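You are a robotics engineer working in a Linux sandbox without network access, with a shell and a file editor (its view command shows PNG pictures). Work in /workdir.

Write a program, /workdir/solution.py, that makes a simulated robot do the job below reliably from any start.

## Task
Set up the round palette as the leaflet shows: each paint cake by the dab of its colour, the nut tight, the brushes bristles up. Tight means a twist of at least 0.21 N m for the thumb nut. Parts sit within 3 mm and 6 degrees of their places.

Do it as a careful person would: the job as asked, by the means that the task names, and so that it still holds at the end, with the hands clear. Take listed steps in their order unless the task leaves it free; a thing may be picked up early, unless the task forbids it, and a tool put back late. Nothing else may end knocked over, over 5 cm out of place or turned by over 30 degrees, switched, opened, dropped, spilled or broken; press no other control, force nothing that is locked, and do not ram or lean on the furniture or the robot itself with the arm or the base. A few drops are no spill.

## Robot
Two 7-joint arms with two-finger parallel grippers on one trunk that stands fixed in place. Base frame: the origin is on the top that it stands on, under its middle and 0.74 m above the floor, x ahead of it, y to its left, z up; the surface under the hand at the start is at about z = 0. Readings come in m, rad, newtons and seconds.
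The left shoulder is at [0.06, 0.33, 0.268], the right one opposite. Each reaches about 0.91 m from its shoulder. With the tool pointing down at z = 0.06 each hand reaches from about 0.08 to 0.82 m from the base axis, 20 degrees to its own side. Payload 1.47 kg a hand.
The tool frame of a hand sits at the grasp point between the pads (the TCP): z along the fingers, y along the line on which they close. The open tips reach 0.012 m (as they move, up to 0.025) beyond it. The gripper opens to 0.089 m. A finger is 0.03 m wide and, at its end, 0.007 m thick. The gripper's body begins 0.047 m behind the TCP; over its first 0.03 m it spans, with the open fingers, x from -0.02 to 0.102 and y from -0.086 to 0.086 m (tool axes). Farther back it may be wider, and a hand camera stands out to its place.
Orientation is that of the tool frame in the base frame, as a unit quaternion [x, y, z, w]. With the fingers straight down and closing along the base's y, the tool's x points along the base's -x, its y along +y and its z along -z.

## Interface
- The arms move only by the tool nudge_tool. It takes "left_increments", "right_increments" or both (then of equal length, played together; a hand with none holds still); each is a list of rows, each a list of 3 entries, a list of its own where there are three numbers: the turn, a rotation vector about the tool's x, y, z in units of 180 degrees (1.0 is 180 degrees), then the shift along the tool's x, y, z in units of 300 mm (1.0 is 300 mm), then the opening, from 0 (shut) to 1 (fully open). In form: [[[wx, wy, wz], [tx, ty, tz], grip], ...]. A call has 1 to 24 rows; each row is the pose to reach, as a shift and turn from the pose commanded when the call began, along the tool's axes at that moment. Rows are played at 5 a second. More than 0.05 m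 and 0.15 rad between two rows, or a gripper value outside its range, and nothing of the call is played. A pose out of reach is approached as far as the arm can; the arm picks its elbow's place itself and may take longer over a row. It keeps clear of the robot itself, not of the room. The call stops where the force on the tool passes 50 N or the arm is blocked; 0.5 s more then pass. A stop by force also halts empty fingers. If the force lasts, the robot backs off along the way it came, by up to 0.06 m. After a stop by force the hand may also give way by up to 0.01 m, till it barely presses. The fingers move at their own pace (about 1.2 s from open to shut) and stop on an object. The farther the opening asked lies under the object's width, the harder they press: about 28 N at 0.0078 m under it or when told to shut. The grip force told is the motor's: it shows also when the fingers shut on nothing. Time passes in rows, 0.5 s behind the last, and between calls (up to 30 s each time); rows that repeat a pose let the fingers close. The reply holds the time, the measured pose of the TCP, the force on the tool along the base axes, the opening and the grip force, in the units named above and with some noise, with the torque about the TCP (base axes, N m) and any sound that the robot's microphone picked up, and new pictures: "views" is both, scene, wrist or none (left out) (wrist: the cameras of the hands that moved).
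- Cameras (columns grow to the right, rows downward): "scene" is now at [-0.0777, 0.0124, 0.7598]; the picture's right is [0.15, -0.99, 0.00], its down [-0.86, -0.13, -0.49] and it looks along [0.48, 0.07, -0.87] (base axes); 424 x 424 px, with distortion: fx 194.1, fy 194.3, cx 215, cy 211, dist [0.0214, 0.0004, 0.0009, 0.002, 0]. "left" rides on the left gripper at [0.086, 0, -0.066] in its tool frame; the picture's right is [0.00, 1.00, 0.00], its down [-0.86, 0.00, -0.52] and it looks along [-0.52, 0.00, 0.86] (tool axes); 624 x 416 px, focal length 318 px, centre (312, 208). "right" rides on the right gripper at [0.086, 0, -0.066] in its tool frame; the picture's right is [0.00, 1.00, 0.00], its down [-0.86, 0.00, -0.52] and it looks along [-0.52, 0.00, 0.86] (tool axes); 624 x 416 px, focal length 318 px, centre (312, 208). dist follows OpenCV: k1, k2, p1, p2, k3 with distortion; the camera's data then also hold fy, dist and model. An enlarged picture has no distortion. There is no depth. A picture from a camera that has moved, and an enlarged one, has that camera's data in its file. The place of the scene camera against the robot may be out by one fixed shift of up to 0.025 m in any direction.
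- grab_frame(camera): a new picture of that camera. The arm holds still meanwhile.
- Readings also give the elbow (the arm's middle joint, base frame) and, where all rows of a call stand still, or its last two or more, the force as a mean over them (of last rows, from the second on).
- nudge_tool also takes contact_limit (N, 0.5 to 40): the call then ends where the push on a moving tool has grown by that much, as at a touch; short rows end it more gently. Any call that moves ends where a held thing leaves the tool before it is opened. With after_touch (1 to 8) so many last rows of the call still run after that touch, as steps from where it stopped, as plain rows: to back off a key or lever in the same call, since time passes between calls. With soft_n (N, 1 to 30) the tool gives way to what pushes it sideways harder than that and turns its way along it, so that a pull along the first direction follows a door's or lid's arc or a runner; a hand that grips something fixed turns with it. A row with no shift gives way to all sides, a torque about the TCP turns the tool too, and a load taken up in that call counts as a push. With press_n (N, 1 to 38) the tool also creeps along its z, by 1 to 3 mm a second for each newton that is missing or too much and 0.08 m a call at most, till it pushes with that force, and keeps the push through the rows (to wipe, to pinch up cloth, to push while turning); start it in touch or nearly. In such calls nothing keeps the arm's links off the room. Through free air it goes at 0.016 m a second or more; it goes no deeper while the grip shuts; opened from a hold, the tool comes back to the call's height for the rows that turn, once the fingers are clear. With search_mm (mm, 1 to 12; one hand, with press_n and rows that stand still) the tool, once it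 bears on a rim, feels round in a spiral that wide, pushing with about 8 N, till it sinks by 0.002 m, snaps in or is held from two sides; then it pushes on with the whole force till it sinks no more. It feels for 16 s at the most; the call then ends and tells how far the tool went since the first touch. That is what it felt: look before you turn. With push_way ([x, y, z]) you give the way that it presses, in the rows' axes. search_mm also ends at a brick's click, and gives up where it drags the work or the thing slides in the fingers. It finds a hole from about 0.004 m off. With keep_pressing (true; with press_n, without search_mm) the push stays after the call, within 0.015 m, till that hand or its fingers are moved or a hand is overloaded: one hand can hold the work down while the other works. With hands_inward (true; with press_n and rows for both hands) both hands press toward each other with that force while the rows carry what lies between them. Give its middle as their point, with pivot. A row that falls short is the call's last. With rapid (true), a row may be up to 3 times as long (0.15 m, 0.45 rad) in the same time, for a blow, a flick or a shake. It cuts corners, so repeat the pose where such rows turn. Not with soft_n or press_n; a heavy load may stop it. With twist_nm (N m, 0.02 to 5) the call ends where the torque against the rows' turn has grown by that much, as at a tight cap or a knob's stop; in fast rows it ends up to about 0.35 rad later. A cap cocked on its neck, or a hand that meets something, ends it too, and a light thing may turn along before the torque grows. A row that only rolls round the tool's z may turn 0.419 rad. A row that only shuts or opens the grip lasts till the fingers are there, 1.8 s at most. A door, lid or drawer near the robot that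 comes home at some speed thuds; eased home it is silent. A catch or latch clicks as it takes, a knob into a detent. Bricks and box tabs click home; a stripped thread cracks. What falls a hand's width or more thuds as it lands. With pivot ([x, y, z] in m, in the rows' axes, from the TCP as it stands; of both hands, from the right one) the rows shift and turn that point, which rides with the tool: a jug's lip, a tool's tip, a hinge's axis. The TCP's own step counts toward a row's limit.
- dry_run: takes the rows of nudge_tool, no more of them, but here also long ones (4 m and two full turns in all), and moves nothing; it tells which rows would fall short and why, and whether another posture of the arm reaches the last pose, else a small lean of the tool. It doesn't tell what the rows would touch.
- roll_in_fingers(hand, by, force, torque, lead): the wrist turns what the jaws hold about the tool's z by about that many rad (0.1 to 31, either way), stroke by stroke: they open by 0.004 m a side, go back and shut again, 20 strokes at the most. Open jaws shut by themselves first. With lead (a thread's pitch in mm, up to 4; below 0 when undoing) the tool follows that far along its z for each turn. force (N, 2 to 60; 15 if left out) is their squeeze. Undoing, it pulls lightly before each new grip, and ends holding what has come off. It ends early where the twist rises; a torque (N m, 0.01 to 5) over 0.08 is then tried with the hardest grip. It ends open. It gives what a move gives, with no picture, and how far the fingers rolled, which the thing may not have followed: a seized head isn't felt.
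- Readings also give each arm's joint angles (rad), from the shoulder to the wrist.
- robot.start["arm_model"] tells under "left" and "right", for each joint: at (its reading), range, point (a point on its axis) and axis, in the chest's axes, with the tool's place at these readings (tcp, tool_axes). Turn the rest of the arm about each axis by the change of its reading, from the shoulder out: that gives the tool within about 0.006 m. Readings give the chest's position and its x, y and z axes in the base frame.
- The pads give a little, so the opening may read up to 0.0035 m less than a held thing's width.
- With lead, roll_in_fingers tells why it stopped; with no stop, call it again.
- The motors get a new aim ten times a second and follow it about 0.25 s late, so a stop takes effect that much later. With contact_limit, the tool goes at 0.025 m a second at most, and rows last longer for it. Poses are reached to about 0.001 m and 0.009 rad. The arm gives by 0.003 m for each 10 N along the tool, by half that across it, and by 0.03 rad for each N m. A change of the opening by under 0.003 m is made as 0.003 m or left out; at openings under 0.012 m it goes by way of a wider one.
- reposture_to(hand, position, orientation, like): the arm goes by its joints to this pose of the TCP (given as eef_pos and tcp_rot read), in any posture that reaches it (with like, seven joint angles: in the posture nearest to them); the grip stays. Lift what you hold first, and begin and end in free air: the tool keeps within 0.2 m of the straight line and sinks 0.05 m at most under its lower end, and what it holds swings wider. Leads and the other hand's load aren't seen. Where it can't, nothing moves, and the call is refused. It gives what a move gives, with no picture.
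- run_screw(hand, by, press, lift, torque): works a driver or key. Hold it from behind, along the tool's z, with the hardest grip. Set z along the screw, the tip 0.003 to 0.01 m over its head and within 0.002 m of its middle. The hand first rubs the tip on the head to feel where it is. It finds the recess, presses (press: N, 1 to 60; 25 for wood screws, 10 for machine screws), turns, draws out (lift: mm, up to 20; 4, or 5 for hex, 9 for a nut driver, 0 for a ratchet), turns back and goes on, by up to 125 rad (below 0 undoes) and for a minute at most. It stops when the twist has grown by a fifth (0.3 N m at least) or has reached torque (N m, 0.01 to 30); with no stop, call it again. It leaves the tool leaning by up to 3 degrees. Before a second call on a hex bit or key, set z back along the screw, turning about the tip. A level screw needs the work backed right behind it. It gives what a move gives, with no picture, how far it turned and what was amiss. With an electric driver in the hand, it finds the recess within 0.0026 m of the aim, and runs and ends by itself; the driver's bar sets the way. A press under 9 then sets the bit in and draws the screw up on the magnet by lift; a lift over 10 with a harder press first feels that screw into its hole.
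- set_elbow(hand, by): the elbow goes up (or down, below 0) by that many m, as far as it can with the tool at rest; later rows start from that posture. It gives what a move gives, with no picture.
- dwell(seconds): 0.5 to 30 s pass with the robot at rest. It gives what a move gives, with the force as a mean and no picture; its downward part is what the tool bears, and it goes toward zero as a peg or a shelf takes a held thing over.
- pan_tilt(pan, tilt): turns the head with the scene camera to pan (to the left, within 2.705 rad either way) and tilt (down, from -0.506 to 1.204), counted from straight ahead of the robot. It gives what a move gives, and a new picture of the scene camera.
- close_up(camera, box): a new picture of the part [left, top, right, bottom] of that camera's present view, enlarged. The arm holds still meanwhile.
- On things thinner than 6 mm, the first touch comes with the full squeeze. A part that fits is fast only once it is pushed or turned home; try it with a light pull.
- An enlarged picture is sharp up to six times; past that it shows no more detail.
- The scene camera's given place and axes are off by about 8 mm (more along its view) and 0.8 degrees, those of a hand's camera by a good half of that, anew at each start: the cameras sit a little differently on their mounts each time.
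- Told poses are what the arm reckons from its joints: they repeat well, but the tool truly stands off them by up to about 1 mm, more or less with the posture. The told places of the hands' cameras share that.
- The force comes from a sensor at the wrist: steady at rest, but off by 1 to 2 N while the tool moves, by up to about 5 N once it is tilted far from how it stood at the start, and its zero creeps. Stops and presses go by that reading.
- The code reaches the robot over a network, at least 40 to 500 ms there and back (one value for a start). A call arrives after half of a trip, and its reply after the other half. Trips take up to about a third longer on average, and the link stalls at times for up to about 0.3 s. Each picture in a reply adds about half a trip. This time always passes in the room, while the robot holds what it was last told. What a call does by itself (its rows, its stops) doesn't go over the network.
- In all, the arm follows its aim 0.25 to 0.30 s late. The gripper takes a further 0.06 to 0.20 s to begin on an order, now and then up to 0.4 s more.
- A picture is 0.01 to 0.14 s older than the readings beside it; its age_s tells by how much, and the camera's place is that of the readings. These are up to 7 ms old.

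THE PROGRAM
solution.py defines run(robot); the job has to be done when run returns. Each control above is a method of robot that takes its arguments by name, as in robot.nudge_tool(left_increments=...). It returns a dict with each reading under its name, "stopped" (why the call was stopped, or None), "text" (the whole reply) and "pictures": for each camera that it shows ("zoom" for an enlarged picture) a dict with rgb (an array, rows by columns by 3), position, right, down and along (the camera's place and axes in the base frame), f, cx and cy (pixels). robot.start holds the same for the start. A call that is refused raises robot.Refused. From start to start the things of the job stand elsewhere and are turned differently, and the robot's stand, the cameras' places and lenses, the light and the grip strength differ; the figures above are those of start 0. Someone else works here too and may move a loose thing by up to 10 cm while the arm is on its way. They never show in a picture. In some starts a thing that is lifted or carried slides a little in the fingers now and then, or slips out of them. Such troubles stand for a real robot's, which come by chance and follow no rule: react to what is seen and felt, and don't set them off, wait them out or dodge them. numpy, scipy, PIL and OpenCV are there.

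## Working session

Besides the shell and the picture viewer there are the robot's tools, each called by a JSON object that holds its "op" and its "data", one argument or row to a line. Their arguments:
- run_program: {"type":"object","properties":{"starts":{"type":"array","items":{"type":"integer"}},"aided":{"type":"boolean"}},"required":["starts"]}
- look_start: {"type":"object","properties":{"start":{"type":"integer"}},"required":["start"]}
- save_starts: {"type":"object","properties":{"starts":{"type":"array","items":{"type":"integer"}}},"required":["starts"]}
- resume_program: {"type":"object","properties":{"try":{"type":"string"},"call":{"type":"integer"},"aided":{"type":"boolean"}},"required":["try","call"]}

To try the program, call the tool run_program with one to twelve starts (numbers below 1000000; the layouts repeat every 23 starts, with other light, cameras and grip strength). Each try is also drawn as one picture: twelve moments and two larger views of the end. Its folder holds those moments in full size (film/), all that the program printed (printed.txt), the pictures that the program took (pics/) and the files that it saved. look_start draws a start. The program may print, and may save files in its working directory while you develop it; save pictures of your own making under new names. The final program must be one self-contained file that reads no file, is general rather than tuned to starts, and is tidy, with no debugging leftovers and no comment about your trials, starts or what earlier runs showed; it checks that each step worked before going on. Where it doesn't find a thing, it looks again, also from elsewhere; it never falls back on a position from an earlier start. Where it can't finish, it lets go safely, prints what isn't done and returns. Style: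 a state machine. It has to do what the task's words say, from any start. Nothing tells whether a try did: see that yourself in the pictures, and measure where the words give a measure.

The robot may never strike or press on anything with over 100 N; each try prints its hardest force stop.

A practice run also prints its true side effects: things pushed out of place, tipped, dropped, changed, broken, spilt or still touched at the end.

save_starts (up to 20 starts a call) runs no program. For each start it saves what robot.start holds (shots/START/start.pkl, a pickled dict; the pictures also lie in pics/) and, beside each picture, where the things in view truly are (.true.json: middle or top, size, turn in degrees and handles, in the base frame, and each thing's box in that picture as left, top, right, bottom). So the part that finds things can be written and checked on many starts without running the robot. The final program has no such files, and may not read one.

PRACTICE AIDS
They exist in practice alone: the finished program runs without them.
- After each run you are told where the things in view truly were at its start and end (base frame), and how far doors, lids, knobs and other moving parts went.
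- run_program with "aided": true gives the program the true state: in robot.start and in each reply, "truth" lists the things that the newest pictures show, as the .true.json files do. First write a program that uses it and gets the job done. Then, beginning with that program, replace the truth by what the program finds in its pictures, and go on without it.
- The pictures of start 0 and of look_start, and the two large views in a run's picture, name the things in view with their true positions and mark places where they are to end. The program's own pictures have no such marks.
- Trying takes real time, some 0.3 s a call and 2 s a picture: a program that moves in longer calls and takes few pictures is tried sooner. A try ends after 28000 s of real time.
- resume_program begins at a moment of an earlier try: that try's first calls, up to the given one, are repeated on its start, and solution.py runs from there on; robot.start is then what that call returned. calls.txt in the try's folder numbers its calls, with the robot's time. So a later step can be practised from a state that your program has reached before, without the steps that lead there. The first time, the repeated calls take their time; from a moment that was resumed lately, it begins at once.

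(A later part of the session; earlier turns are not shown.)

```bash
cd /workdir && cat src/p5_fit.py src/p6a_find.py
```

```text
# ---------------------------------------------------------------------------------------------
# Fitting outlines to pictures
#
# An outline is an array (n, 4, 3): for each sample of an edge its point, its tangent and the
# normals of the two faces that meet there.
# ---------------------------------------------------------------------------------------------

EDGE_CONTRAST = 6.0
ON_A_LEVEL = (0.01, 0.01, 0.00005, 0.0005, 0.0005, 0.2)      # slack of a thing that stands flat
UNTURNED = (0.01, 0.01, 0.00005, 0.0005, 0.0005, 0.0005)
ROUGHLY_FLAT = (0.01, 0.01, 0.01, 0.02, 0.02, 0.2)
IN_A_HOLE = (0.01, 0.01, 0.00005, 0.02, 0.02, 0.2)
ANY_WAY = (0.005, 0.005, 0.005, 0.15, 0.15, 0.15)
CAMERA_SLACK = np.array([0.004, 0.004, 0.004, 0.01, 0.01, 0.01])


def edge_samples(points, tangents, face, other_face):
    return np.stack(np.broadcast_arrays(points, unit(tangents), face, other_face), 1)


def oval_edge(half_axes, count, centre, face=None, wall=False):
    """A round edge: on a face, on a wall, or where the two meet."""
    outward = heading(round_trip(count) + np.pi / count)
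    scale = np.append(np.broadcast_to(half_axes, 2), 0)
    return edge_samples(centre + outward * scale, np.cross(UP, outward) * scale,
                        outward if face is None else face, outward if wall else face)


def square_edge(half_side, count, level, face, wall=False):
    outward = np.repeat(heading(round_trip(4)), count, 0)
    along = np.cross(UP, outward)
    shares = np.tile(np.linspace(-1, 1, count + 2)[1:-1], 4)[:, None]
    return edge_samples((outward + along * shares) * half_side + level * UP, along,
                        face, outward if wall else face)


def flank_edges(radius, levels, eye, slope=0.0):
    """The two lines where a round wall turns away from the eye; radius is that at the first level."""
    spread = np.arccos(np.clip((radius + slope * (eye[2] - levels[0])) / norm(eye[:2]), -1, 1))
    outward = heading(np.arctan2(eye[1], eye[0]) + np.repeat([-spread, spread], len(levels)))
    levels = np.tile(levels, 2)[:, None]
    points = outward * (radius + slope * (levels - levels[0])) + levels * UP
    return edge_samples(points, UP + slope * outward, unit(eye - points), unit(eye - points))


def rounded_edges(kind, eye):
    """Where the rounded rims of a cylinder turn away from the eye."""
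    outward = np.tile(heading(round_trip(48)), (2, 1))
    face = np.outer(np.repeat([1, -1], 48), UP)
    cores = outward * (kind.radius - kind.rounding) + face * (kind.height / 2 - kind.rounding)
    sight = unit(eye - cores)
    on_wall, on_face = (np.sum(sight * normal, 1, keepdims=True) for normal in (outward, face))
    points = cores + kind.rounding * unit(np.abs(on_face) * outward + np.abs(on_wall) * face)
    return edge_samples(points, np.cross(UP, outward), sight, sight)[(on_wall * on_face)[:, 0] < 0]


def brush_end(eye):
    """The stretch of the handle's blunt end that stands out against the background."""
    foot = -BRUSH.height / 2 * UP
    near = unit(eye * [1, 1, 0]) * np.sign(eye[2] - foot[2])
    rim = oval_edge(BRUSH_END_RADIUS, 16, foot, unit(eye - foot))
    return rim[rim[:, 0] @ near > 0.5 * BRUSH_END_RADIUS]


def far_mouth(eye):
    """The stretch of the sleeve's far mouth that shows through its bore."""
    near = np.copysign(SLEEVE.height / 2, eye[2])
    mouth = oval_edge(SLEEVE_BORE, 24, -near * UP, unit(eye))
    passing = mouth[:, 0] + (eye - mouth[:, 0]) * 2 * near / (eye[2] + near)
    return mouth[norm(passing[:, :2]) < SLEEVE_BORE - 0.001]


def placed(pose, outline):
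    result = outline @ pose[:3, :3].T
    result[:, 0] += pose[:3, 3]
    return result


def face_outline(kind, side=1):
    """The edges of a part's upper (1) or lower (-1) face."""
    face, level = side * UP, side * kind.height / 2 + (side < 0) * kind.boss
    if kind.square:
        holes = [oval_edge(PLATE_HOLE_RADIUS, 8, hole + level * UP, face) for hole in PLATE_HOLES]
        return np.concatenate([square_edge(kind.radius, 10, level, face, wall=True),
                               square_edge(PLATE_SQUARE_HALF, 2, level, face), *holes])
    radius, count = (NUT_MEAN_RADIUS, 100) if kind is NUT else (kind.radius, 36)
    rim = oval_edge(radius, count, level * UP, face, wall=True)
    return np.concatenate([rim, oval_edge(SLEEVE_BORE, 24, level * UP, face)]) if kind is SLEEVE else rim


def part_outline(kind, eye):
    """All edges of a part that an eye at that place in its frame may see."""
    foot = -kind.height / 2
    if kind is BRUSH:
        bands = [oval_edge(kind.radius, 16, (foot + level) * UP, wall=True)
                 for level in (BRUSH_HANDLE, BRUSH_FERRULE)]
        levels = foot + np.linspace(BRUSH_TAPER, BRUSH_HANDLE + 0.008, 24)
        return np.concatenate([flank_edges(kind.radius, levels, eye), brush_end(eye), *bands])
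    if kind.rounding:
        edges = [rounded_edges(kind, eye)]
    else:
        edges = [face_outline(kind, 1), face_outline(kind, -1)]
    if kind.boss and eye[2] < 0.2 * norm(eye):
        edges += [oval_edge(NUT_BOSS_RADIUS, 20, foot * UP, -UP, wall=True),
                  oval_edge(NUT_BORE, 16, foot * UP, -UP)]
    if kind is SLEEVE:
        edges.append(far_mouth(eye))
    if not kind.square and norm(eye[:2]) > 0.25 * abs(eye[2]):
        levels = np.arange(foot + kind.boss + 0.003, -foot - 0.002, 0.003)
        edges.append(flank_edges(kind.radius, levels, eye))
    return np.concatenate(edges)


def held_outline(kind, eye):
    """The outline of a load. A brush gets more of the edges that tell how far it has slid lengthwise."""
    edges, foot = [part_outline(kind, eye)], -kind.height / 2
    if kind is BRUSH:
        edges += [oval_edge(kind.radius, 24, (foot + BRUSH_HANDLE) * UP, wall=True),
                  flank_edges(kind.radius, foot + np.linspace(*BRUSH_POINT, 8), eye, BRUSH_POINT_SLOPE)]
    return np.concatenate(edges)


def dish_rim(_eye=None):
    return oval_edge(DISH_RADIUS - 0.0005, 72, (DISH_FLOOR - 0.001) * UP, UP)


def dish_outline(_eye=None):
    dab = oval_edge(DAB_HALF_AXES, 16, np.array([DAB_RING, 0, DAB_LEVEL]), UP)
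    dabs = [placed(turn, dab) for turn in yawed(round_trip(len(DAB_ORDER)))]
    return np.concatenate([dish_rim(), *dabs])


@dataclass
class Trace:
    """The edges that one view shows near an outline."""
    view: View
    points: np.ndarray      # the outline's samples that the view can show, in the thing's frame
    pixels: np.ndarray      # the nearest edge to each
    normals: np.ndarray
    sharp: np.ndarray       # whether there is an edge at all
    share: float            # of the samples that face the camera, those that it can show

    def misfit(self, pose):
        return np.sum((self.view.pixels(apply(pose, self.points)) - self.pixels) * self.normals, 1)


def trace(view, outline_for, pose, reach, solids):
    """Looks across each sample of the outline for the strongest edge within reach (m)."""
    outline = outline_for(apply(inverse(pose), view.eye[None])[0])
    points, tangents, *faces = placed(pose, outline).transpose(1, 0, 2)
    facing = np.max([np.sum(face * unit(view.eye - points), 1) for face in faces], 0) > 0.1
    shown = facing & view.shows(points, solids)
    if not shown.any():
        return None
    points, pixels = points[shown], view.pixels(points[shown])
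    along = unit(view.pixels(points + 1e-4 * tangents[shown]) - pixels)
    normals = along[:, ::-1] * [1, -1]
    span = max(reach * view.scale(points).mean(), 2)
    offsets = np.arange(-np.ceil(span) - 1.5, np.ceil(span) + 2, 0.5)
    strips = (pixels[:, None, None] + offsets[:, None, None] * normals[:, None, None]
              + np.array([-1, 0, 1])[:, None] * along[:, None, None])
    profiles = view.sample(strips.reshape(len(points), -1, 2)).reshape(len(points), -1, 3, 3).mean(2)
    slopes, offsets = norm(profiles[:, 4:] - profiles[:, :-4]) / 2, offsets[2:-2]
    before, here, after = slopes[:, :-2], slopes[:, 1:-1], slopes[:, 2:]
    peaks = np.where((here >= before) & (here >= after), here, 0)
    best = (np.sqrt(peaks) * np.exp(-0.5 * (offsets[1:-1] / span) ** 2)).argmax(1)
    rows = np.arange(len(points)), best
    fine = 0.25 * (after - before)[rows] / np.maximum((2 * here - before - after)[rows], 1e-3)
    found = pixels + (offsets[1:-1][best] + np.clip(fine, -0.25, 0.25))[:, None] * normals
    return Trace(view, outline[shown, 0], found, normals, peaks[rows] > EDGE_CONTRAST,
                 shown.sum() / facing.sum())


@dataclass
class Fit:
    pose: np.ndarray
    support: float      # share of the shown samples that lie on an edge
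    shown: float        # share of the outline that the best view shows

    def merit(self, kind):
        return min(self.support + kind.mirror, 1) * self.shown ** 0.3


def fit(views, outline_for, guess, slack, reach, solids=(), axes=np.eye(4), calibrate=False):
    """Moves a pose until its outline lies on the edges in the views.

    slack tells how far the guess may be out, in shift and turn along the given axes. With
    calibrate, the error of the camera on its mount is fitted too.
    """
    pivot = frame(guess[:3, 3], turn_of(axes))
    arm, slack = views[0].arm, np.array(slack)
    state = np.zeros(6)
    if calibrate:
        state = np.r_[state, np.r_[arm.camera_error[:3, 3], turn_of(arm.camera_error)] / CAMERA_SLACK]

    def pose_at(state):
        if calibrate:
            arm.camera_error = frame(*(state[6:] * CAMERA_SLACK).reshape(2, 3))
        return pivot @ frame(*(state[:6] * slack).reshape(2, 3)) @ inverse(pivot) @ guess

    def residuals(state):
        pose = pose_at(state)
        misfits = np.concatenate([each.misfit(pose)[each.sharp] for each in traces])
        return np.r_[2 * misfits / np.sqrt(1 + (misfits / tolerance) ** 2), state]

    for shrink in (1, 0.5, 0.25, 0):
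        traces = [trace(view, outline_for, pose_at(state), reach * shrink, solids) for view in views]
        traces = list(filter(None, traces))
        if not traces:
            return Fit(guess, 0.0, 0.0)
        tolerance = 0.8 + 0.5 * reach * shrink * views[0].scale(guess[:3, 3])
        state = least_squares(residuals, state, max_nfev=6).x
    pose = pose_at(state)
    near = [each.sharp & (np.abs(each.misfit(pose)) < 0.9 + 0.0002 * each.view.scale(pose[:3, 3]))
            for each in traces]
    return Fit(pose, np.concatenate(near).mean(), max(each.share for each in traces))


def edge_field(colours):
    """Direction of the edges in a map, as cosine and sine of twice their angle."""
    smooth = cv2.GaussianBlur(colours, (0, 0), 0.8)
    across, down = (cv2.Sobel(smooth, -1, *order) / 8 for order in ((1, 0), (0, 1)))
    strength = (across ** 2 + down ** 2).sum(-1) + EDGE_CONTRAST ** 2
    return (across ** 2 - down ** 2).sum(-1) / strength, (2 * across * down).sum(-1) / strength


def matches(view, outline, poses, centre, reach, cell=PLAN_CELL, least=0.45):
    """Where a flat outline, in one of the poses about the origin, shows near centre; best first."""
    level = placed(poses[0], outline)[0, 0, 2]
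    margin = norm(apply(poses, outline[:, 0])[..., :2]).max()
    points, colours = view.plan(centre, reach + margin, level, cell)
    field = edge_field(colours)
    half = int(margin / cell) + 2
    scores = []
    for pose in poses:
        samples = placed(pose, outline)
        columns, rows = np.rint(samples[:, 0, :2] / cell).astype(int).T + half
        doubled = 2 * np.arctan2(samples[:, 1, 1], samples[:, 1, 0])
        kernels = np.zeros((2, 2 * half + 1, 2 * half + 1), np.float32)
        weights = -np.array([np.cos(doubled), np.sin(doubled)]) / len(outline)
        np.add.at(kernels, (slice(None), rows, columns), weights)
        scores.append(sum(cv2.filter2D(part, -1, kernel) for part, kernel in zip(field, kernels)))
    best, turn = np.max(scores, 0), np.argmax(scores, 0)
    peaks = np.argwhere((best > least) & (best == ndimage.maximum_filter(best, half)))
    peaks = sorted((tuple(peak) for peak in peaks), key=lambda peak: -best[peak])
    return [moved(poses[turn[peak]], points[peak] * [1, 1, 0]) for peak in peaks
            if norm(points[peak][:2] - centre[:2]) < reach and view.shows(points[peak][None])[0]]

# ---------------------------------------------------------------------------------------------
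# Finding the kit
# ---------------------------------------------------------------------------------------------

LACQUER_REDNESS = 0.72


def colour_gap(colours, name, shading=0.35):
    """How unlike the named colour these are; light and shade count less than tint."""
    logs = np.log(np.maximum(colours, 0) + 20) - np.log(np.add(COLOURS[name], 20))
    shade = logs.mean(-1, keepdims=True)
    return np.hypot(norm(logs - shade), shading * shade[..., 0])


def looks_of(colour):
    return colour, *SHEENS.get(colour, ())


def find_dish(view):
    """The dish's pose, with its x axis toward the first dab, if the view shows it."""
    turns, dabs = np.radians(np.arange(360)), np.arange(len(DAB_ORDER))
    degrees = (np.arange(360)[:, None] + dabs * 360 // len(dabs)) % 360
    sizes = np.array([np.diag([size, size, 1, 1]) for size in (1, 0.97, 1.03, 0.94, 1.06)])
    for match in matches(view, dish_rim(), sizes, view.middle, view.eye[2], 0.003, 0.35)[:4]:
        ring = apply(match, heading(turns) * DAB_RING + DAB_LEVEL * UP)
        colours, shown = view.colours(ring), view.shows(ring)
        likeness = np.array([shown * (colour_gap(colours, "white") - colour_gap(colours, name))
                             for name in DAB_ORDER]).T
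        scores = ndimage.uniform_filter1d(likeness[degrees, dabs].mean(1), 9, mode="wrap")
        if scores.max() > 0.1:
            middle = match[:3, 3] + (view.eye - match[:3, 3]) * (1 - 1 / match[0, 0])
            guess = frame(middle, turns[scores.argmax()] * UP)
            found = fit([view], dish_outline, guess, ROUGHLY_FLAT, 0.006)
            if found.support > 0.6 and found.shown > 0.35:
                return levelled(found.pose, 0)
    return None


@dataclass(eq=False)
class Sighting:
    pose: np.ndarray
    colour: str
    merit: float


def outline_of(kind):
    return lambda eye: part_outline(kind, eye)


def resting(kind, level=0.0):
    """The poses, about the origin, in which a part stands upright on that level."""
    turns = np.radians(np.arange(0, 90, 9)) if kind.square else np.zeros(1)
    return moved(yawed(turns), (level + kind.height / 2) * UP)


def lying(level, bearing):
    """The pose, about the origin, of a part that lies with its axis on that level."""
    return moved(yawed(bearing) @ frame(turn=(0, np.pi / 2, 0)), level * UP)


def redness(colours):
    return tint_of(colours)[..., 0]


def shows_ferrule(view, pose, solids):
    """Whether the lacquer of a brush at pose ends where it should, as far as the view tells."""
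    spots = apply(pose, np.outer(BRUSH_HANDLE - BRUSH.height / 2 + np.array([0.004, 0.006, 0.008]), UP))
    spots += unit(np.cross(pose[:3, 2], np.cross(view.eye - spots, pose[:3, 2]))) * BRUSH.radius
    return not (view.shows(spots, solids) & (redness(view.colours(spots)) > LACQUER_REDNESS)).all()


def colour_of(view, kind, pose, solids=()):
    """The name of the colour that a part of this kind shows at pose, and how far off it is."""
    spots, normals = skin_of(kind)
    face_up = abs(pose[2, 2]) > 0.7 and kind is not BRUSH
    chosen = norm(spots[:, :2]) < 0.55 * kind.radius if face_up else normals[:, 2] == 0
    spots, normals = apply(pose, spots[chosen]), unit(normals[chosen]) @ pose[:3, :3].T
    facing = np.sum(normals * unit(view.eye - spots), 1)
    spots = spots[(facing > 0.6 * facing.max()) & view.shows(spots, solids)]
    if len(spots) < 3 or kind is BRUSH and not shows_ferrule(view, pose, solids):
        return None, np.inf
    colour = np.median(view.colours(spots), 0)
    gaps = {name: min(colour_gap(colour, look) for look in looks_of(name))
            for name in (*kind.colours, "mat", *(["white"] if kind is CAKE else []))}
    name = min(gaps, key=gaps.get)
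    return (name, gaps[name]) if name in kind.colours else (None, np.inf)


def inspect(view, kind, guess, least=0.6):
    """The part of this kind that the view shows at about that pose, if there is one."""
    found = fit([view], outline_of(kind), guess, ON_A_LEVEL, 0.003)
    colour, gap = colour_of(view, kind, found.pose)
    merit = found.merit(kind) - 0.6 * gap
    return Sighting(found.pose, colour, merit) if merit > least and found.shown > 0.55 else None


def streaks(points, mask, least):
    """The patches of a map that are that long at least: (middle, bearing, length, width)."""
    contours = cv2.findContours(mask.astype(np.uint8), cv2.RETR_EXTERNAL, cv2.CHAIN_APPROX_NONE)[0]
    cell = points[0, 1, 0] - points[0, 0, 0]
    for contour in contours:
        middle, sides, angle = cv2.minAreaRect(contour)
        if max(sides) * cell >= least:
            yield (points[0, 0] * [1, 1, 0] + np.append(middle, 0) * cell,
                   np.radians(angle + 90 * (sides[1] > sides[0])), max(sides) * cell, min(sides) * cell)


def brush_guesses(view, centre, reach):
    """Poses in which a brush may lie on a rest: streaks of red with wood beside them."""
    points, colours = view.plan(centre, reach + BRUSH.height, BRUSH_ON_REST)
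    red = redness(cv2.blur(colours, (3, 3))) > LACQUER_REDNESS
    beside = np.array([(0, side, along) for side in (-0.012, 0.012) for along in (-0.01, 0, 0.01)])
    for middle, bearing, length, width in streaks(points, red, 0.06):
        for way in (bearing, bearing + np.pi) if width < 0.02 and length < 0.125 else ():
            pose = moved(lying(BRUSH_ON_REST, way),
                         middle + heading(way) * (length / 2 + BRUSH.height / 2 - BRUSH_HANDLE))
            wooden = tint_of(view.colours(apply(pose, beside))) @ [1, -1] > 0.2
            if wooden.sum() >= 2 and norm(pose[:2, 3] - centre[:2]) < reach:
                yield pose


def overlap(kind, pose, other):
    """Whether two poses are too near each other to be those of two parts."""
    return solid_of(kind, other).distance(pose[:3, 3]) < (0.016 if kind is BRUSH else kind.radius / 2)


def distinct(kind, found):
    """The surest sighting of each part, the surest first."""
    kept = []
    for sighting in sorted(filter(None, found), key=lambda sighting: -sighting.merit):
        if not any(overlap(kind, sighting.pose, other.pose) for other in kept):
            kept.append(sighting)
    return kept


def sightings(view, kind, centre, reach):
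    """The parts of this kind that stand within reach of centre, the surest first."""
    if kind is BRUSH:
        guesses = brush_guesses(view, centre, reach)
    else:
        guesses = matches(view, face_outline(kind), resting(kind), centre, reach)
        guesses = [guess for guess in guesses if colour_of(view, kind, guess)[1] < 0.5]
    return distinct(kind, [inspect(view, kind, guess) for guess in guesses])


def chart_mat(views, centre):
    """A map of the table: (its points, where it was seen, where the mat lies bare)."""
    seen = bare = False
    for view in views:
        points, colours = view.plan(centre, 0.85, 0, 0.005)
        shown = view.shows(points)
        seen = seen | shown
        bare = bare | shown & looks_like_mat(colours)
    regions = ndimage.label(ndimage.binary_opening(bare))[0]
    return points, seen, regions == 1 + np.bincount(regions.ravel())[1:].argmax()


def backdrop(points, bare, dish):
    """Solids for the leaflet, the wall and the corners of the table before it.

    The leaflet's stand is the widest of the things that cover a deep patch of the mat behind the dish.
    """
    xs, ys = points[0, :, 0], points[:, 0, 1]
    rows = bare.any(1) & (np.abs(ys - dish[1, 3]) < 0.55)
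    far_edge = np.percentile(np.where(bare, xs, 0).max(1)[rows], 80)
    covered = ~bare & (xs > dish[0, 3] + DISH_RADIUS) & (xs < far_edge)
    covered = ndimage.binary_opening(covered, np.ones((1, int(0.09 / (xs[1] - xs[0])))))
    depths = np.where(covered, xs, far_edge).min(1) - (xs[1] - xs[0])
    runs = ndimage.label(rows & covered.any(1))[0]
    along = runs == 1 + np.bincount(runs, minlength=2)[1:].argmax()
    if not along.any() or np.ptp(ys[along]) < 0.7 * LEAFLET_WIDTH:
        raise Setback("the leaflet is not to be seen")
    middle = ys[along].mean()
    slope, front = stats.siegelslopes(depths[along], ys[along] - middle)
    if abs(slope) > 0.4 or np.median(np.abs(front + slope * (ys - middle) - depths)[along]) > 0.015:
        raise Setback("the leaflet's foot is not to be made out")
    foot = moved(yawed(-np.arctan(slope)), (front, middle, 0))
    length = LEAFLET_HEIGHT / np.cos(LEAFLET_LEAN)
    half_width = max(LEAFLET_WIDTH, np.ptp(ys[along])) / 2 + 0.005
    leaflet = foot @ frame(turn=(0, LEAFLET_LEAN, 0)) @ frame((0.08, 0, length / 2))
    corners = [frame((front + 0.25, dish[1, 3] + side, 0)) for side in (-1, 1)]
    return [Solid(leaflet, (0.08, half_width), length / 2),
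            Solid(frame((far_edge + 0.49, middle, 0)), (0.5, 2), 1.5),
            *[Solid(corner, (0.2, 0.52), LEAFLET_HEIGHT) for corner in corners]]


def clutter(points, seen, bare, known):
    """Solids for whatever else lies on the mat."""
    hull = cv2.convexHull(np.argwhere(bare)[:, ::-1].astype(np.int32))
    table = cv2.fillConvexPoly(np.zeros(bare.shape, np.uint8), hull, 1)
    unexplained = ndimage.binary_erosion(table, iterations=4) & seen & ~bare
    unexplained[unexplained] = nearest(known, points[unexplained] + 0.004 * UP) > 0.008
    unexplained = ndimage.binary_opening(unexplained, np.ones((5, 5)))
    return [Solid(moved(yawed(bearing), middle), (length / 2, width / 2), CLUTTER_HEIGHT)
            for middle, bearing, length, width in streaks(points, unexplained, 0.08)]


def rest_under(brush):
    """The piece of a rest that carries a brush in that pose."""
    middle = brush[:3, 3] + brush[:3, 2] * (np.mean(REST_SPAN) - BRUSH.height / 2)
    pose = moved(yawed(bearing_of(brush)), middle * [1, 1, 0])
    return Solid(pose, (np.ptp(REST_SPAN) / 2, REST_HALF_WIDTH), REST_TOP)
```

```bash
cd /workdir && cat src/p6b_seek.py src/p7_eyes.py src/p8_grip.py
```

```text
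# ---------------------------------------------------------------------------------------------
# Finding a part that may lie any way up
# ---------------------------------------------------------------------------------------------

HINT_LEVEL, HINT_CELL = 0.015, 0.003
# How a nut comes to rest: on its boss, on its top, on its rim, or on both rim and boss.
NUT_LIES = np.array([np.eye(4), OVERTURNED,
                     *(yawed(bearing) @ frame(turn=(0, tilt, 0))
                       for tilt in (np.pi / 2, 0.96) for bearing in round_trip(12))])


def redraw(view, colour, known, alike):
    """The view with 1 where it shows that colour and -1 where it does not.

    It has 0 where a known solid may be in the way, or where the colour is that of an alike one.
    Steel may mirror the dish, so for steel white counts as 0 too.
    """
    smooth = cv2.blur(view.image, (3, 3))

    def gap(names, shading):
        return np.min([colour_gap(smooth, name, shading) for name in names], 0)

    def free_of(solids):
        pixels = np.stack(np.meshgrid(*(np.arange(1.5, size, 4) for size in view.size)), -1)
        return cv2.resize(view.shows(view.on_level(pixels, 0), solids).astype(np.float32), view.size)

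    looks = set(looks_of(colour)) - {"bore"}
    coloured = (gap(looks, 0.3) < 0.33) & (gap(looks, 0.05) < gap(("mat", "white"), 0.05))
    mirrored = (colour == "steel") & (gap(["white"], 0.3) < 0.1)
    marks = np.where(coloured, free_of(alike), -free_of(known) * ~mirrored)
    redrawn = copy(view)
    redrawn.image = cv2.GaussianBlur(marks, (0, 0), 1.2)
    return redrawn


def patches(redrawn, kind):
    """The middles of the patches in a redrawn view that may be a part of this kind, best first."""
    points, values = redrawn.plan(redrawn.middle, 1.3 * redrawn.eye[2], HINT_LEVEL, HINT_CELL)
    size = 0.6 * max(kind.radius, 0.012) / HINT_CELL
    near, around = (ndimage.gaussian_filter(np.maximum(values, 0), blur) for blur in (size, 3 * size))
    contrast = near - 1.3 * around
    peaks = (contrast > 0.12) & (contrast == ndimage.maximum_filter(contrast, int(4 * size)))
    return points[peaks][np.argsort(-contrast[peaks])]


def coverage(redrawn_views, kind, poses):
    """For each pose: the area of right less that of wrong colour that a part covers, and their sum.

    The areas are told in mean silhouettes. A pose that sinks into the table is marked down.
    """
    spots, normals = skin_of(kind)
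    shares = normals * 2 / norm(normals).sum() / len(redrawn_views)
    spots, shares = apply(poses, spots), shares @ np.swapaxes(poses[:, :3, :3], 1, 2)
    values = np.hstack([np.abs(np.sum(shares * unit(view.eye - spots), -1)) * view.colours(spots)
                        for view in redrawn_views])
    foot = poses[:, 2, 3] - poses[:, 2, 2] * kind.height / 2
    sunk = np.maximum(-np.minimum(spots[..., 2].min(1), foot) - 0.001, 0)
    return values.sum(1) - 100 * sunk, np.abs(values).sum(1)


def covering_poses(redrawn_views, kind, hint):
    """The poses in which a part best covers the patch that the first view shows at hint."""
    chance = np.random.default_rng(0)
    spots, first = skin_of(kind)[0], redrawn_views[0]
    middle = frame(np.mean(kind.span) * UP)
    anchors = [first.on_level(first.pixels(hint), level) for level in 0.11 * chance.random(3000) ** 2]
    poses = (frame(anchors, Rotation.random(len(anchors), chance).as_rotvec())
             @ frame(-chance.choice(spots, len(anchors))))
    poses = poses[np.argsort(-coverage(redrawn_views, kind, poses)[0])[:24]]
    lever = np.ptp(spots, axis=0).max() / 2
    for spread in np.geomspace(0.006, 0.0007, 14):
        shifts, turns = chance.normal(0, spread, (2, 24, 3)) * (np.arange(24) > 0)[:, None]
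        nudged = poses[:, None] @ middle @ frame(shifts, turns / lever) @ inverse(middle)
        scores = coverage(redrawn_views, kind, nudged.reshape(-1, 4, 4))[0].reshape(len(poses), -1)
        poses = nudged[np.arange(len(poses)), scores.argmax(1)]
    return poses[np.argsort(-scores.max(1))]


def locate(views, redrawn_views, part, hint, solids):
    """The likeliest sighting of a part at the patch that the first of the views shows at hint."""
    kind = part.kind
    middle = frame(np.mean(kind.span) * UP)
    poses = covering_poses(redrawn_views, kind, hint)[:16:2]
    if kind is NUT:
        poses = frame((poses[0] @ middle)[:3, 3]) @ NUT_LIES @ inverse(middle)
    elif not kind.reversible:
        poses = np.concatenate([poses, poses @ middle @ OVERTURNED @ inverse(middle)])
    for kept in (4, 1):
        fits = [fit(views, outline_of(kind), pose, ANY_WAY, 0.003, solids) for pose in poses]
        poses = np.array([each.pose for each in fits])
        balance, area = coverage(redrawn_views, kind, poses)
        merits = np.clip(1.8 * balance / (area + 0.25), 0, 1) * [each.merit(kind) for each in fits]
        # The plain top of a nut fits its underside as well, so the underside is given the edge.
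        best = np.argsort(0.03 * (kind is NUT) * poses[:, 2, 2] - merits)[:kept]
        poses = poses[best]
    return Sighting(poses[0], part.colour, merits[best[0]])


# ---------------------------------------------------------------------------------------------
# Looking
# ---------------------------------------------------------------------------------------------

IN_HAND = (0.004, 0.0007, 0.004, 0.01, 0.12, 0.02)      # slack between the pads, in tool axes
IN_HAND_UNTURNED = (0.004, 0.0007, 0.004, 0.01, 0.003, 0.02)
SLIDES = [frame((x, 0, z), (0, turn, 0)) for turn in (0, 0.2, -0.2)
          for x in (0, 0.006, -0.006) for z in (0, 0.006, -0.004)]
CALIBRATION_VIEWS = ((0.42, LOOKING_DOWN), (0.24, LOOKING_DOWN),     # distance and pitch
                     (0.22, 0.15), (0.26, 0.9), (0.22, -0.15))


class Eyes:
    """Takes the hand cameras to where they see what is asked for, and keeps the room up to date."""

    def __init__(self, link, room):
        self.link, self.room = link, room

    def snap(self, arm):
        picture = self.link.call("grab_frame", camera=arm.side)["pictures"][arm.side]
        body = [arm.column, arm.shape(arm.joints[None])[1][0], self.room.other(arm).balls(), MAST]
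        return View(arm, picture, np.vstack(body))

    def look_at(self, arm, target, distance, pitch=LOOKING_DOWN, earlier=(), sides=()):
        """A view of target from about that distance and pitch, unlike the earlier views.

        If sides are given, the camera should stand in one of these directions from the target.
        """
        self.room.make_way_for(arm)
        yaws, pitches, scales = (grid.ravel() for grid in np.meshgrid(
            round_trip(10), np.array([-0.45, -0.15, 0.15, LOOKING_DOWN, 0.9]), np.array([1, 1.35])))
        poses = yawed(yaws) @ FINGERS_DOWN @ frame(turn=np.outer(pitches, [0, 1, 0]))
        sights = apply(poses @ CAMERA_MOUNT, np.array([[0, -0.15 * distance, distance]]))[:, 0]
        eyes = (poses @ CAMERA_MOUNT)[:, :3, 3]
        poses = moved(poses, target - eyes - (sights - eyes) * scales[:, None])
        eyes = (poses @ CAMERA_MOUNT)[:, :3, 3]
        costs = 1.5 * np.abs(pitches - pitch) + 2 * (scales - 1)
        if len(sides):
            costs += 6 * (1 - (unit(eyes - target) @ np.transpose(sides)).max(1))
        for view in earlier:
            costs += 2 * np.maximum(1 - norm(turn_of(inverse(view.tool) @ poses)) / 1.6, 0)
        blockers = np.vstack([arm.column, self.room.other(arm).balls(), MAST]) + [0, 0, 0, 0.015]
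        sightlines = target + np.linspace(0.15, 1, 30)[:, None, None] * (eyes - target)
        solids = [solid for solid in self.room.uprights() if solid not in UNSURVEYED]
        costs += 3 * shadowed(target, eyes, blockers) + 3 * (nearest(solids, sightlines).min(0) < 0.008)
        self.room.travel_to_any(arm, poses, costs)
        return self.snap(arm)

    def screens(self, view, without=None):
        """What may hide something from the view, besides the robot."""
        arm = view.arm
        load = [solid_of(arm.load.kind, view.tool @ arm.hold)] if arm.load else []
        return self.room.uprights(without) + self.room.wells() + load

    # -- the table and the dish ---------------------------------------------------------------

    def spot_dish(self, views):
        """Places the dish where the latest view that shows it has it. Returns whether one does."""
        pose = next((pose for pose in map(find_dish, reversed(views)) if pose is not None), None)
        if pose is not None:
            self.room.place_dish(pose)
        return pose is not None

    def chart(self, views):
        """Charts the mat and the fixtures behind it. Returns the map of the table."""
        room = self.room
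        points, seen, bare = chart_mat(views, room.dish[:3, 3] * [1, 0, 0])
        room.fixtures = backdrop(points, bare, room.dish)
        room.mat = cv2.convexHull(points[bare][:, :2].astype(np.float32))
        return points, seen, bare

    def calibrate(self, arm):
        """Fits the camera's error on its mount to views of the dish. Returns the widest of them."""
        room = self.room
        for _ in range(3):
            arm.camera_error, views = np.eye(4), []
            middle = room.dish[:3, 3] + DISH_FLOOR * UP
            for distance, pitch in CALIBRATION_VIEWS:
                views.append(self.look_at(arm, middle, distance, pitch, views))
            if self.spot_dish(views):
                found = fit(views, dish_rim, room.dish, UNTURNED, 0.03, calibrate=True)
                for reach in (0.008, 0.003):
                    found = fit(views, dish_outline, found.pose, ON_A_LEVEL, reach, calibrate=True)
                if found.support > 0.7:
                    room.place_dish(levelled(found.pose, 0))
                    return views[0]
        raise Setback(f"the {arm.side} camera's views of the dish do not agree")

    def sight_dish(self, view):
        """The dish's pose by a view, if that shows it about where it stood."""
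        solids = self.screens(view)
        found = fit([view], dish_outline, self.room.dish, ON_A_LEVEL, 0.004, solids)
        dabs = apply(found.pose, SPOKES * DAB_RING + DAB_LEVEL * UP)
        gaps = np.array(list(map(colour_gap, view.colours(dabs), DAB_ORDER)))[view.shows(dabs, solids)]
        if len(gaps) < 2 or np.median(gaps) > 0.3 or found.support < 0.6:
            return None
        return levelled(found.pose, 0)

    def follow_dish(self, view):
        """Corrects the dish's pose by a view. Returns whether that shows it where it stood."""
        pose = self.sight_dish(view)
        if pose is not None:
            self.room.place_dish(pose)
        return pose is not None

    def register(self, view):
        """Shifts a view so that it has the dish where the room has. Returns whether it shows it."""
        pose = self.sight_dish(view)
        if pose is not None:
            view.told = moved(view.told, self.room.dish[:3, 3] - pose[:3, 3])
        return pose is not None

    def view_dish(self, arm, pitch=LOOKING_DOWN, earlier=(), sides=()):
        """A view of the dish, by which its pose is corrected; it is sought if it has moved."""
        views = list(earlier)
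        for distance in (0.27, 0.42, 0.42):
            view = self.look_at(arm, self.room.dish[:3, 3] + 0.04 * UP, distance, pitch, views, sides)
            if self.follow_dish(view) or self.spot_dish([view]) and self.follow_dish(view):
                return view
            views.append(view)
        raise Setback("the dish is not to be seen")

    def seat_of(self, view, part, slot):
        """The part's pose in the dish's frame if the view shows it in that slot, else None."""
        kind, dish, solids = slot.kind, self.room.dish, self.room.solids(part)
        found = fit([view], outline_of(kind), dish @ slot.pose,
                    IN_A_HOLE if kind is BRUSH else ON_A_LEVEL, 0.003, solids)
        seat = inverse(dish) @ found.pose
        seated = (found.support + kind.mirror > 0.6 and found.shown > 0.3 and slot.holds(seat)
                  and (kind is SLEEVE or colour_of(view, kind, found.pose, solids)[0] == slot.colour))
        return seat if seated else None

    # -- the load -----------------------------------------------------------------------------

    def measure_hold(self, view, side_view=None):
        """Finds how the load sits in the fingers, from the hand's own view and one from aside.

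        The hand's own view hardly shows a brush's turn, so it is believed only on strong evidence.
        """
        arm, kind, best = view.arm, view.arm.load.kind, None
        views = [view.between_fingers()] + ([side_view] if side_view else [])
        slack, doubt = (IN_HAND_UNTURNED, 0.5) if kind is BRUSH and not side_view else (IN_HAND, 0)
        for slide in SLIDES:
            guess = view.tool @ slide @ arm.hold
            found = fit(views, partial(held_outline, kind), guess, slack, 0.003, axes=view.tool)
            if best is None or found.support > best.support + 0.06 + doubt * norm(turn_of(slide)):
                best = found
            if best.support > 0.82:
                break
        if best.support + kind.mirror < 0.6:
            raise Setback(f"the {arm.load} is not to be made out in the fingers")
        arm.hold = inverse(view.tool) @ best.pose

    def view_from_aside(self, arm):
        """A view of the load's lower end by the other hand, if that can get there."""
        held = arm.pose @ arm.hold
        target = held[:3, 3] - held[:3, 2] * arm.load.kind.height / 2
        try:
            view = self.look_at(self.room.other(arm), target, 0.25, -0.15,
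                                sides=np.outer([1, -1], arm.pose[:3, 1]))
        except NoWay:
            view = None
        self.room.make_way_for(arm)
        return view

    # -- the loose parts ----------------------------------------------------------------------

    def recall(self, views, part):
        """What is left of a part's last sighting after these views."""
        if not part.merit:
            return None
        filling = balls_of(part.kind, part.pose)[:, :3]
        clear = [view for view in views if view.shows(filling, self.room.uprights(part)).mean() > 0.9]
        if not clear:
            return Sighting(part.pose, part.colour, min(part.merit, 0.8))
        least = 0.5 if part.upset else 0.6
        again = distinct(part.kind, [inspect(view, part.kind, part.pose, least) for view in clear])
        return next((sighting for sighting in again if sighting.colour == part.colour), None)

    def notice(self, views, reach, centre=None):
        """Updates the loose parts by what the views show near centre, or near their middles.

        An upset part is left to seek, save a sleeve that stands: that shows too little colour.
        """
        room = self.room
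        for kind in KINDS:
            loose = [part for part in room.loose() if part.kind is kind]
            upset = {part.colour for part in loose if part.upset and kind is not SLEEVE}
            rests = [part.rest for part in room.parts if part.rest and kind is not BRUSH]
            found = distinct(kind, [
                sighting for view in views if loose
                for sighting in sightings(view, kind, view.middle if centre is None else centre, reach)
                if room.is_on_mat(sighting.pose[:3, 3]) and nearest(rests, sighting.pose[:3, 3]) > 0])
            for colour in dict.fromkeys(part.colour for part in loose):
                alike = [part for part in loose if part.colour == colour]
                recalled = [self.recall(views, part) for part in alike]
                if colour in upset:
                    for part, sighting in zip(alike, recalled):
                        room.note(part, sighting)
                else:
                    pool = [sighting for sighting in found if sighting.colour == colour] + recalled
                    for part, sighting in allotment(alike, distinct(kind, pool)[:len(alike)]):
                        room.note(part, sighting)

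    def seek(self, view, part, tried):
        """Looks closely at the patches of a lost part's colour in a view, until it is found.

        tried lists the places that have been looked at in vain.
        """
        room = self.room
        known, alike = room.uprights(), room.look_alikes(part.colour)
        wide = redraw(view, part.colour, known, alike)
        hints = [hint for hint in patches(wide, part.kind) if room.mat_margin(hint) > -0.02
                 and all(norm(hint - place) > 0.02 for place in tried)][:6]
        guesses = [locate([view], [wide], part, hint, known) for hint in hints]
        for guess in distinct(part.kind, [guess for guess in guesses if guess.merit > 0.45])[:3]:
            hint, close = hints[guesses.index(guess)], []
            tried.append(hint)
            middle = view.on_level(view.pixels(guess.pose[:3, 3]), HINT_LEVEL)
            for _ in range(3):
                close.append(self.look_at(view.arm, middle, 0.2, 0.15, close))
            redrawn = [redraw(each, part.colour, known, alike) for each in close]
            found = locate([view, *close], [wide, *redrawn], part, hint, known)
            if found.merit > 0.65:
                part.upset = True
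                room.note(part, found)
                return


def allotment(parts, found):
    """Pairs each of these like parts with the sighting that is nearest to it, or with None."""
    gaps = [[1.0 if part.pose is None else norm(part.pose[:3, 3] - sighting.pose[:3, 3])
             for sighting in found] for part in parts]
    chosen = dict(zip(*linear_sum_assignment(np.reshape(gaps, (len(parts), len(found))))))
    return [(part, found[chosen[row]] if row in chosen else None) for row, part in enumerate(parts)]



# ---------------------------------------------------------------------------------------------
# Choosing a grip
# ---------------------------------------------------------------------------------------------

FINGER_PLAY, RELEASE_PLAY, SQUEEZE = 0.014, 0.009, 0.010
DRAG_LENGTH = 0.016         # how far a part that is hemmed in is drawn at one go


def hold_for(kind, grip):
    """The pose of a part in the frame of the tool that grips it so."""
    tool = FINGERS_DOWN @ frame(turn=(0, grip.pitch, 0))
    across = np.copysign(grip.depth - FINGER_HALF_WIDTH * np.cos(grip.pitch), grip.pitch)
    level = grip.level - kind.height / 2 + FINGER_HALF_WIDTH * np.sin(abs(grip.pitch))
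    return inverse(moved(tool, np.array([across, 0, level]) - fingertip(2 * kind.radius) * tool[:3, 2]))


def fitting_holds(kind):
    """The holds in which a part can be put into its slot, with their costs; cheapest first."""
    return [(grip.cost, hold_for(kind, grip)) for grip in sorted(kind.grips, key=lambda grip: grip.cost)]


def spare_holds(kind):
    """Holds from all round, with their costs, for a part that has to be turned or freed first."""
    if kind is BRUSH:
        pitches, asides = round_trip(16), [0]
        bites = [(0.01 / depth + 20 * abs(level), level, depth)
                 for level in np.linspace(-0.06, 0.04, 6) for depth in (0.008, 0.004)]
    else:
        pitches, asides = round_trip(32), [0, 0.008, -0.008, 0.0115, -0.0115]
        bites = [(0.01 / depth, np.mean(kind.span), depth) for depth in (0.008, 0.004)]
        bites += [(5, end, 0.004) for end in kind.span]
    holds = [(cost + 100 * abs(aside),
              frame((aside, 0, fingertip(2 * kind.radius) - depth), (0, pitch, 0)) @ frame(-level * UP))
             for pitch in pitches for aside in asides for cost, level, depth in bites]
    return sorted(holds, key=lambda pair: pair[0])


def spins(kind, either_way_up=False):
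    """Turns that leave a part as it is."""
    turns = yawed(round_trip(4 if kind.square else 18))
    return np.concatenate([turns, turns @ OVERTURNED]) if either_way_up and kind.reversible else turns


def lift_for(kind, pose):
    """How far a part at pose has to rise before it may be carried."""
    balls = balls_of(kind, pose)
    return max(CRUISE - (balls[:, 2] - balls[:, 3]).min(), 0.04)


def pick_ways(room, part, arm, hold):
    """The ways to take a part from where it lies, so that it sits in the fingers at hold."""
    kind, pose = part.kind, part.pose
    if abs(pose[2, 2]) < 0.995 and not kind.square:
        pose = matched(kind, pose, lying(0, bearing_of(pose)))
    elif not kind.square:
        x, y, _ = pose[:3, 3] - room.dish[:3, 3]
        like = yawed(np.arctan2(y, x))
        pose = matched(kind, pose, like if pose[2, 2] > 0 else like @ OVERTURNED)
    tools = pose @ spins(kind, True) @ inverse(hold)
    skew = 0.45 if kind.square or abs(pose[2, 2]) > 0.75 else 0.1
    tools = tools[(np.abs(tools[:, 2, 1]) < skew) & (tools[:, 2, 2] < -0.5)]
    return room.descents(arm, tools, lift_for(kind, pose), 2 * kind.radius + FINGER_PLAY, part)


def place_ways(room, part, slot, arm, hold):
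    """The ways to bring a part that sits in the fingers at hold to its slot."""
    tools = room.dish @ slot.pose @ spins(part.kind, True) @ inverse(hold)
    opening = 2 * part.kind.radius + RELEASE_PLAY
    return room.descents(arm, tools[tools[:, 2, 2] < 0], slot.rise, opening, part)


def lay_ways(room, part, arm, hold):
    """The ways to lay a part that sits in the fingers at hold on a free spot, upright if it can be."""
    kind, spots = part.kind, room.free_spots(arm, part)
    opening = 2 * kind.radius + RELEASE_PLAY
    choices = [(0, 0.008, resting(kind)[::3])] if kind is not BRUSH else []
    choices += [(5, 0.02, lying(kind.radius, round_trip(6)))] if not kind.square else []
    choices += [(15, 0.008, resting(kind) @ OVERTURNED)] if kind is NUT else []
    for cost, longest_fall, poses in choices:
        tools = (poses[:, None] @ spins(kind, True) @ inverse(hold)).reshape(-1, 4, 4)
        fingers = carried(tools, finger_balls(opening))
        falls = np.maximum((fingers[..., 3] - fingers[..., 2]).max(1), 0)
        usable = (np.abs(tools[:, 2, 1]) < 0.1) & (tools[:, 2, 2] < -0.45) & (falls < longest_fall)
        if usable.any():
            tools = moved(tools[usable], spots[:, None] + falls[usable, None] * UP).reshape(-1, 4, 4)
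            ways = room.descents(arm, tools, CRUISE, opening, part)
            for way in ways:
                way.cost += cost + 300 * falls[usable].min()
            if ways:
                return ways
    return []


def way_out(room, part):
    """The short shift that gets a part farthest from what stands round it."""
    shifts = DRAG_LENGTH * heading(round_trip(24))
    return shifts[nearest(room.uprights(part), part.pose[:3, 3] + shifts).argmax()]


def drag_ways(room, part, arm, shift):
    """The ways to set shut fingertips on a part's top, with room to draw it by shift."""
    spots = apply(part.pose, skin_of(part.kind, 200)[0])
    top = spots[spots[:, 2] > spots[:, 2].max() - 0.001].mean(0)
    tips = [frame(turn=(0, pitch, 0)) @ frame((np.sign(pitch) * FINGER_HALF_WIDTH, 0, -fingertip(0)))
            for pitch in (0, 0.3, -0.3)]
    tools = moved(yawed(round_trip(12))[:, None] @ FINGERS_DOWN @ tips, top).reshape(-1, 4, 4)
    clear = room.clearance(carried(moved(tools, shift), hand_balls(0)), part) > 0
    return room.descents(arm, tools[clear], CRUISE, 0, part)


def choose_grip(room, part, holds, ways_on, habit):
    """The best (arm, hold, ways to pick) for which ways_on(arm, hold) knows how to go on, or None."""
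    best, best_cost = None, np.inf
    for hold_cost, hold in holds:
        for arm in room.arms:
            cost = hold_cost + 0.3 * (arm is not habit)
            picks = pick_ways(room, part, arm, hold) if cost < best_cost else []
            onward = ways_on(arm, hold) if picks and cost + picks[0].cost < best_cost else []
            if onward and cost + picks[0].cost + onward[0].cost < best_cost:
                best, best_cost = (arm, hold, picks), cost + picks[0].cost + onward[0].cost
    return best
```

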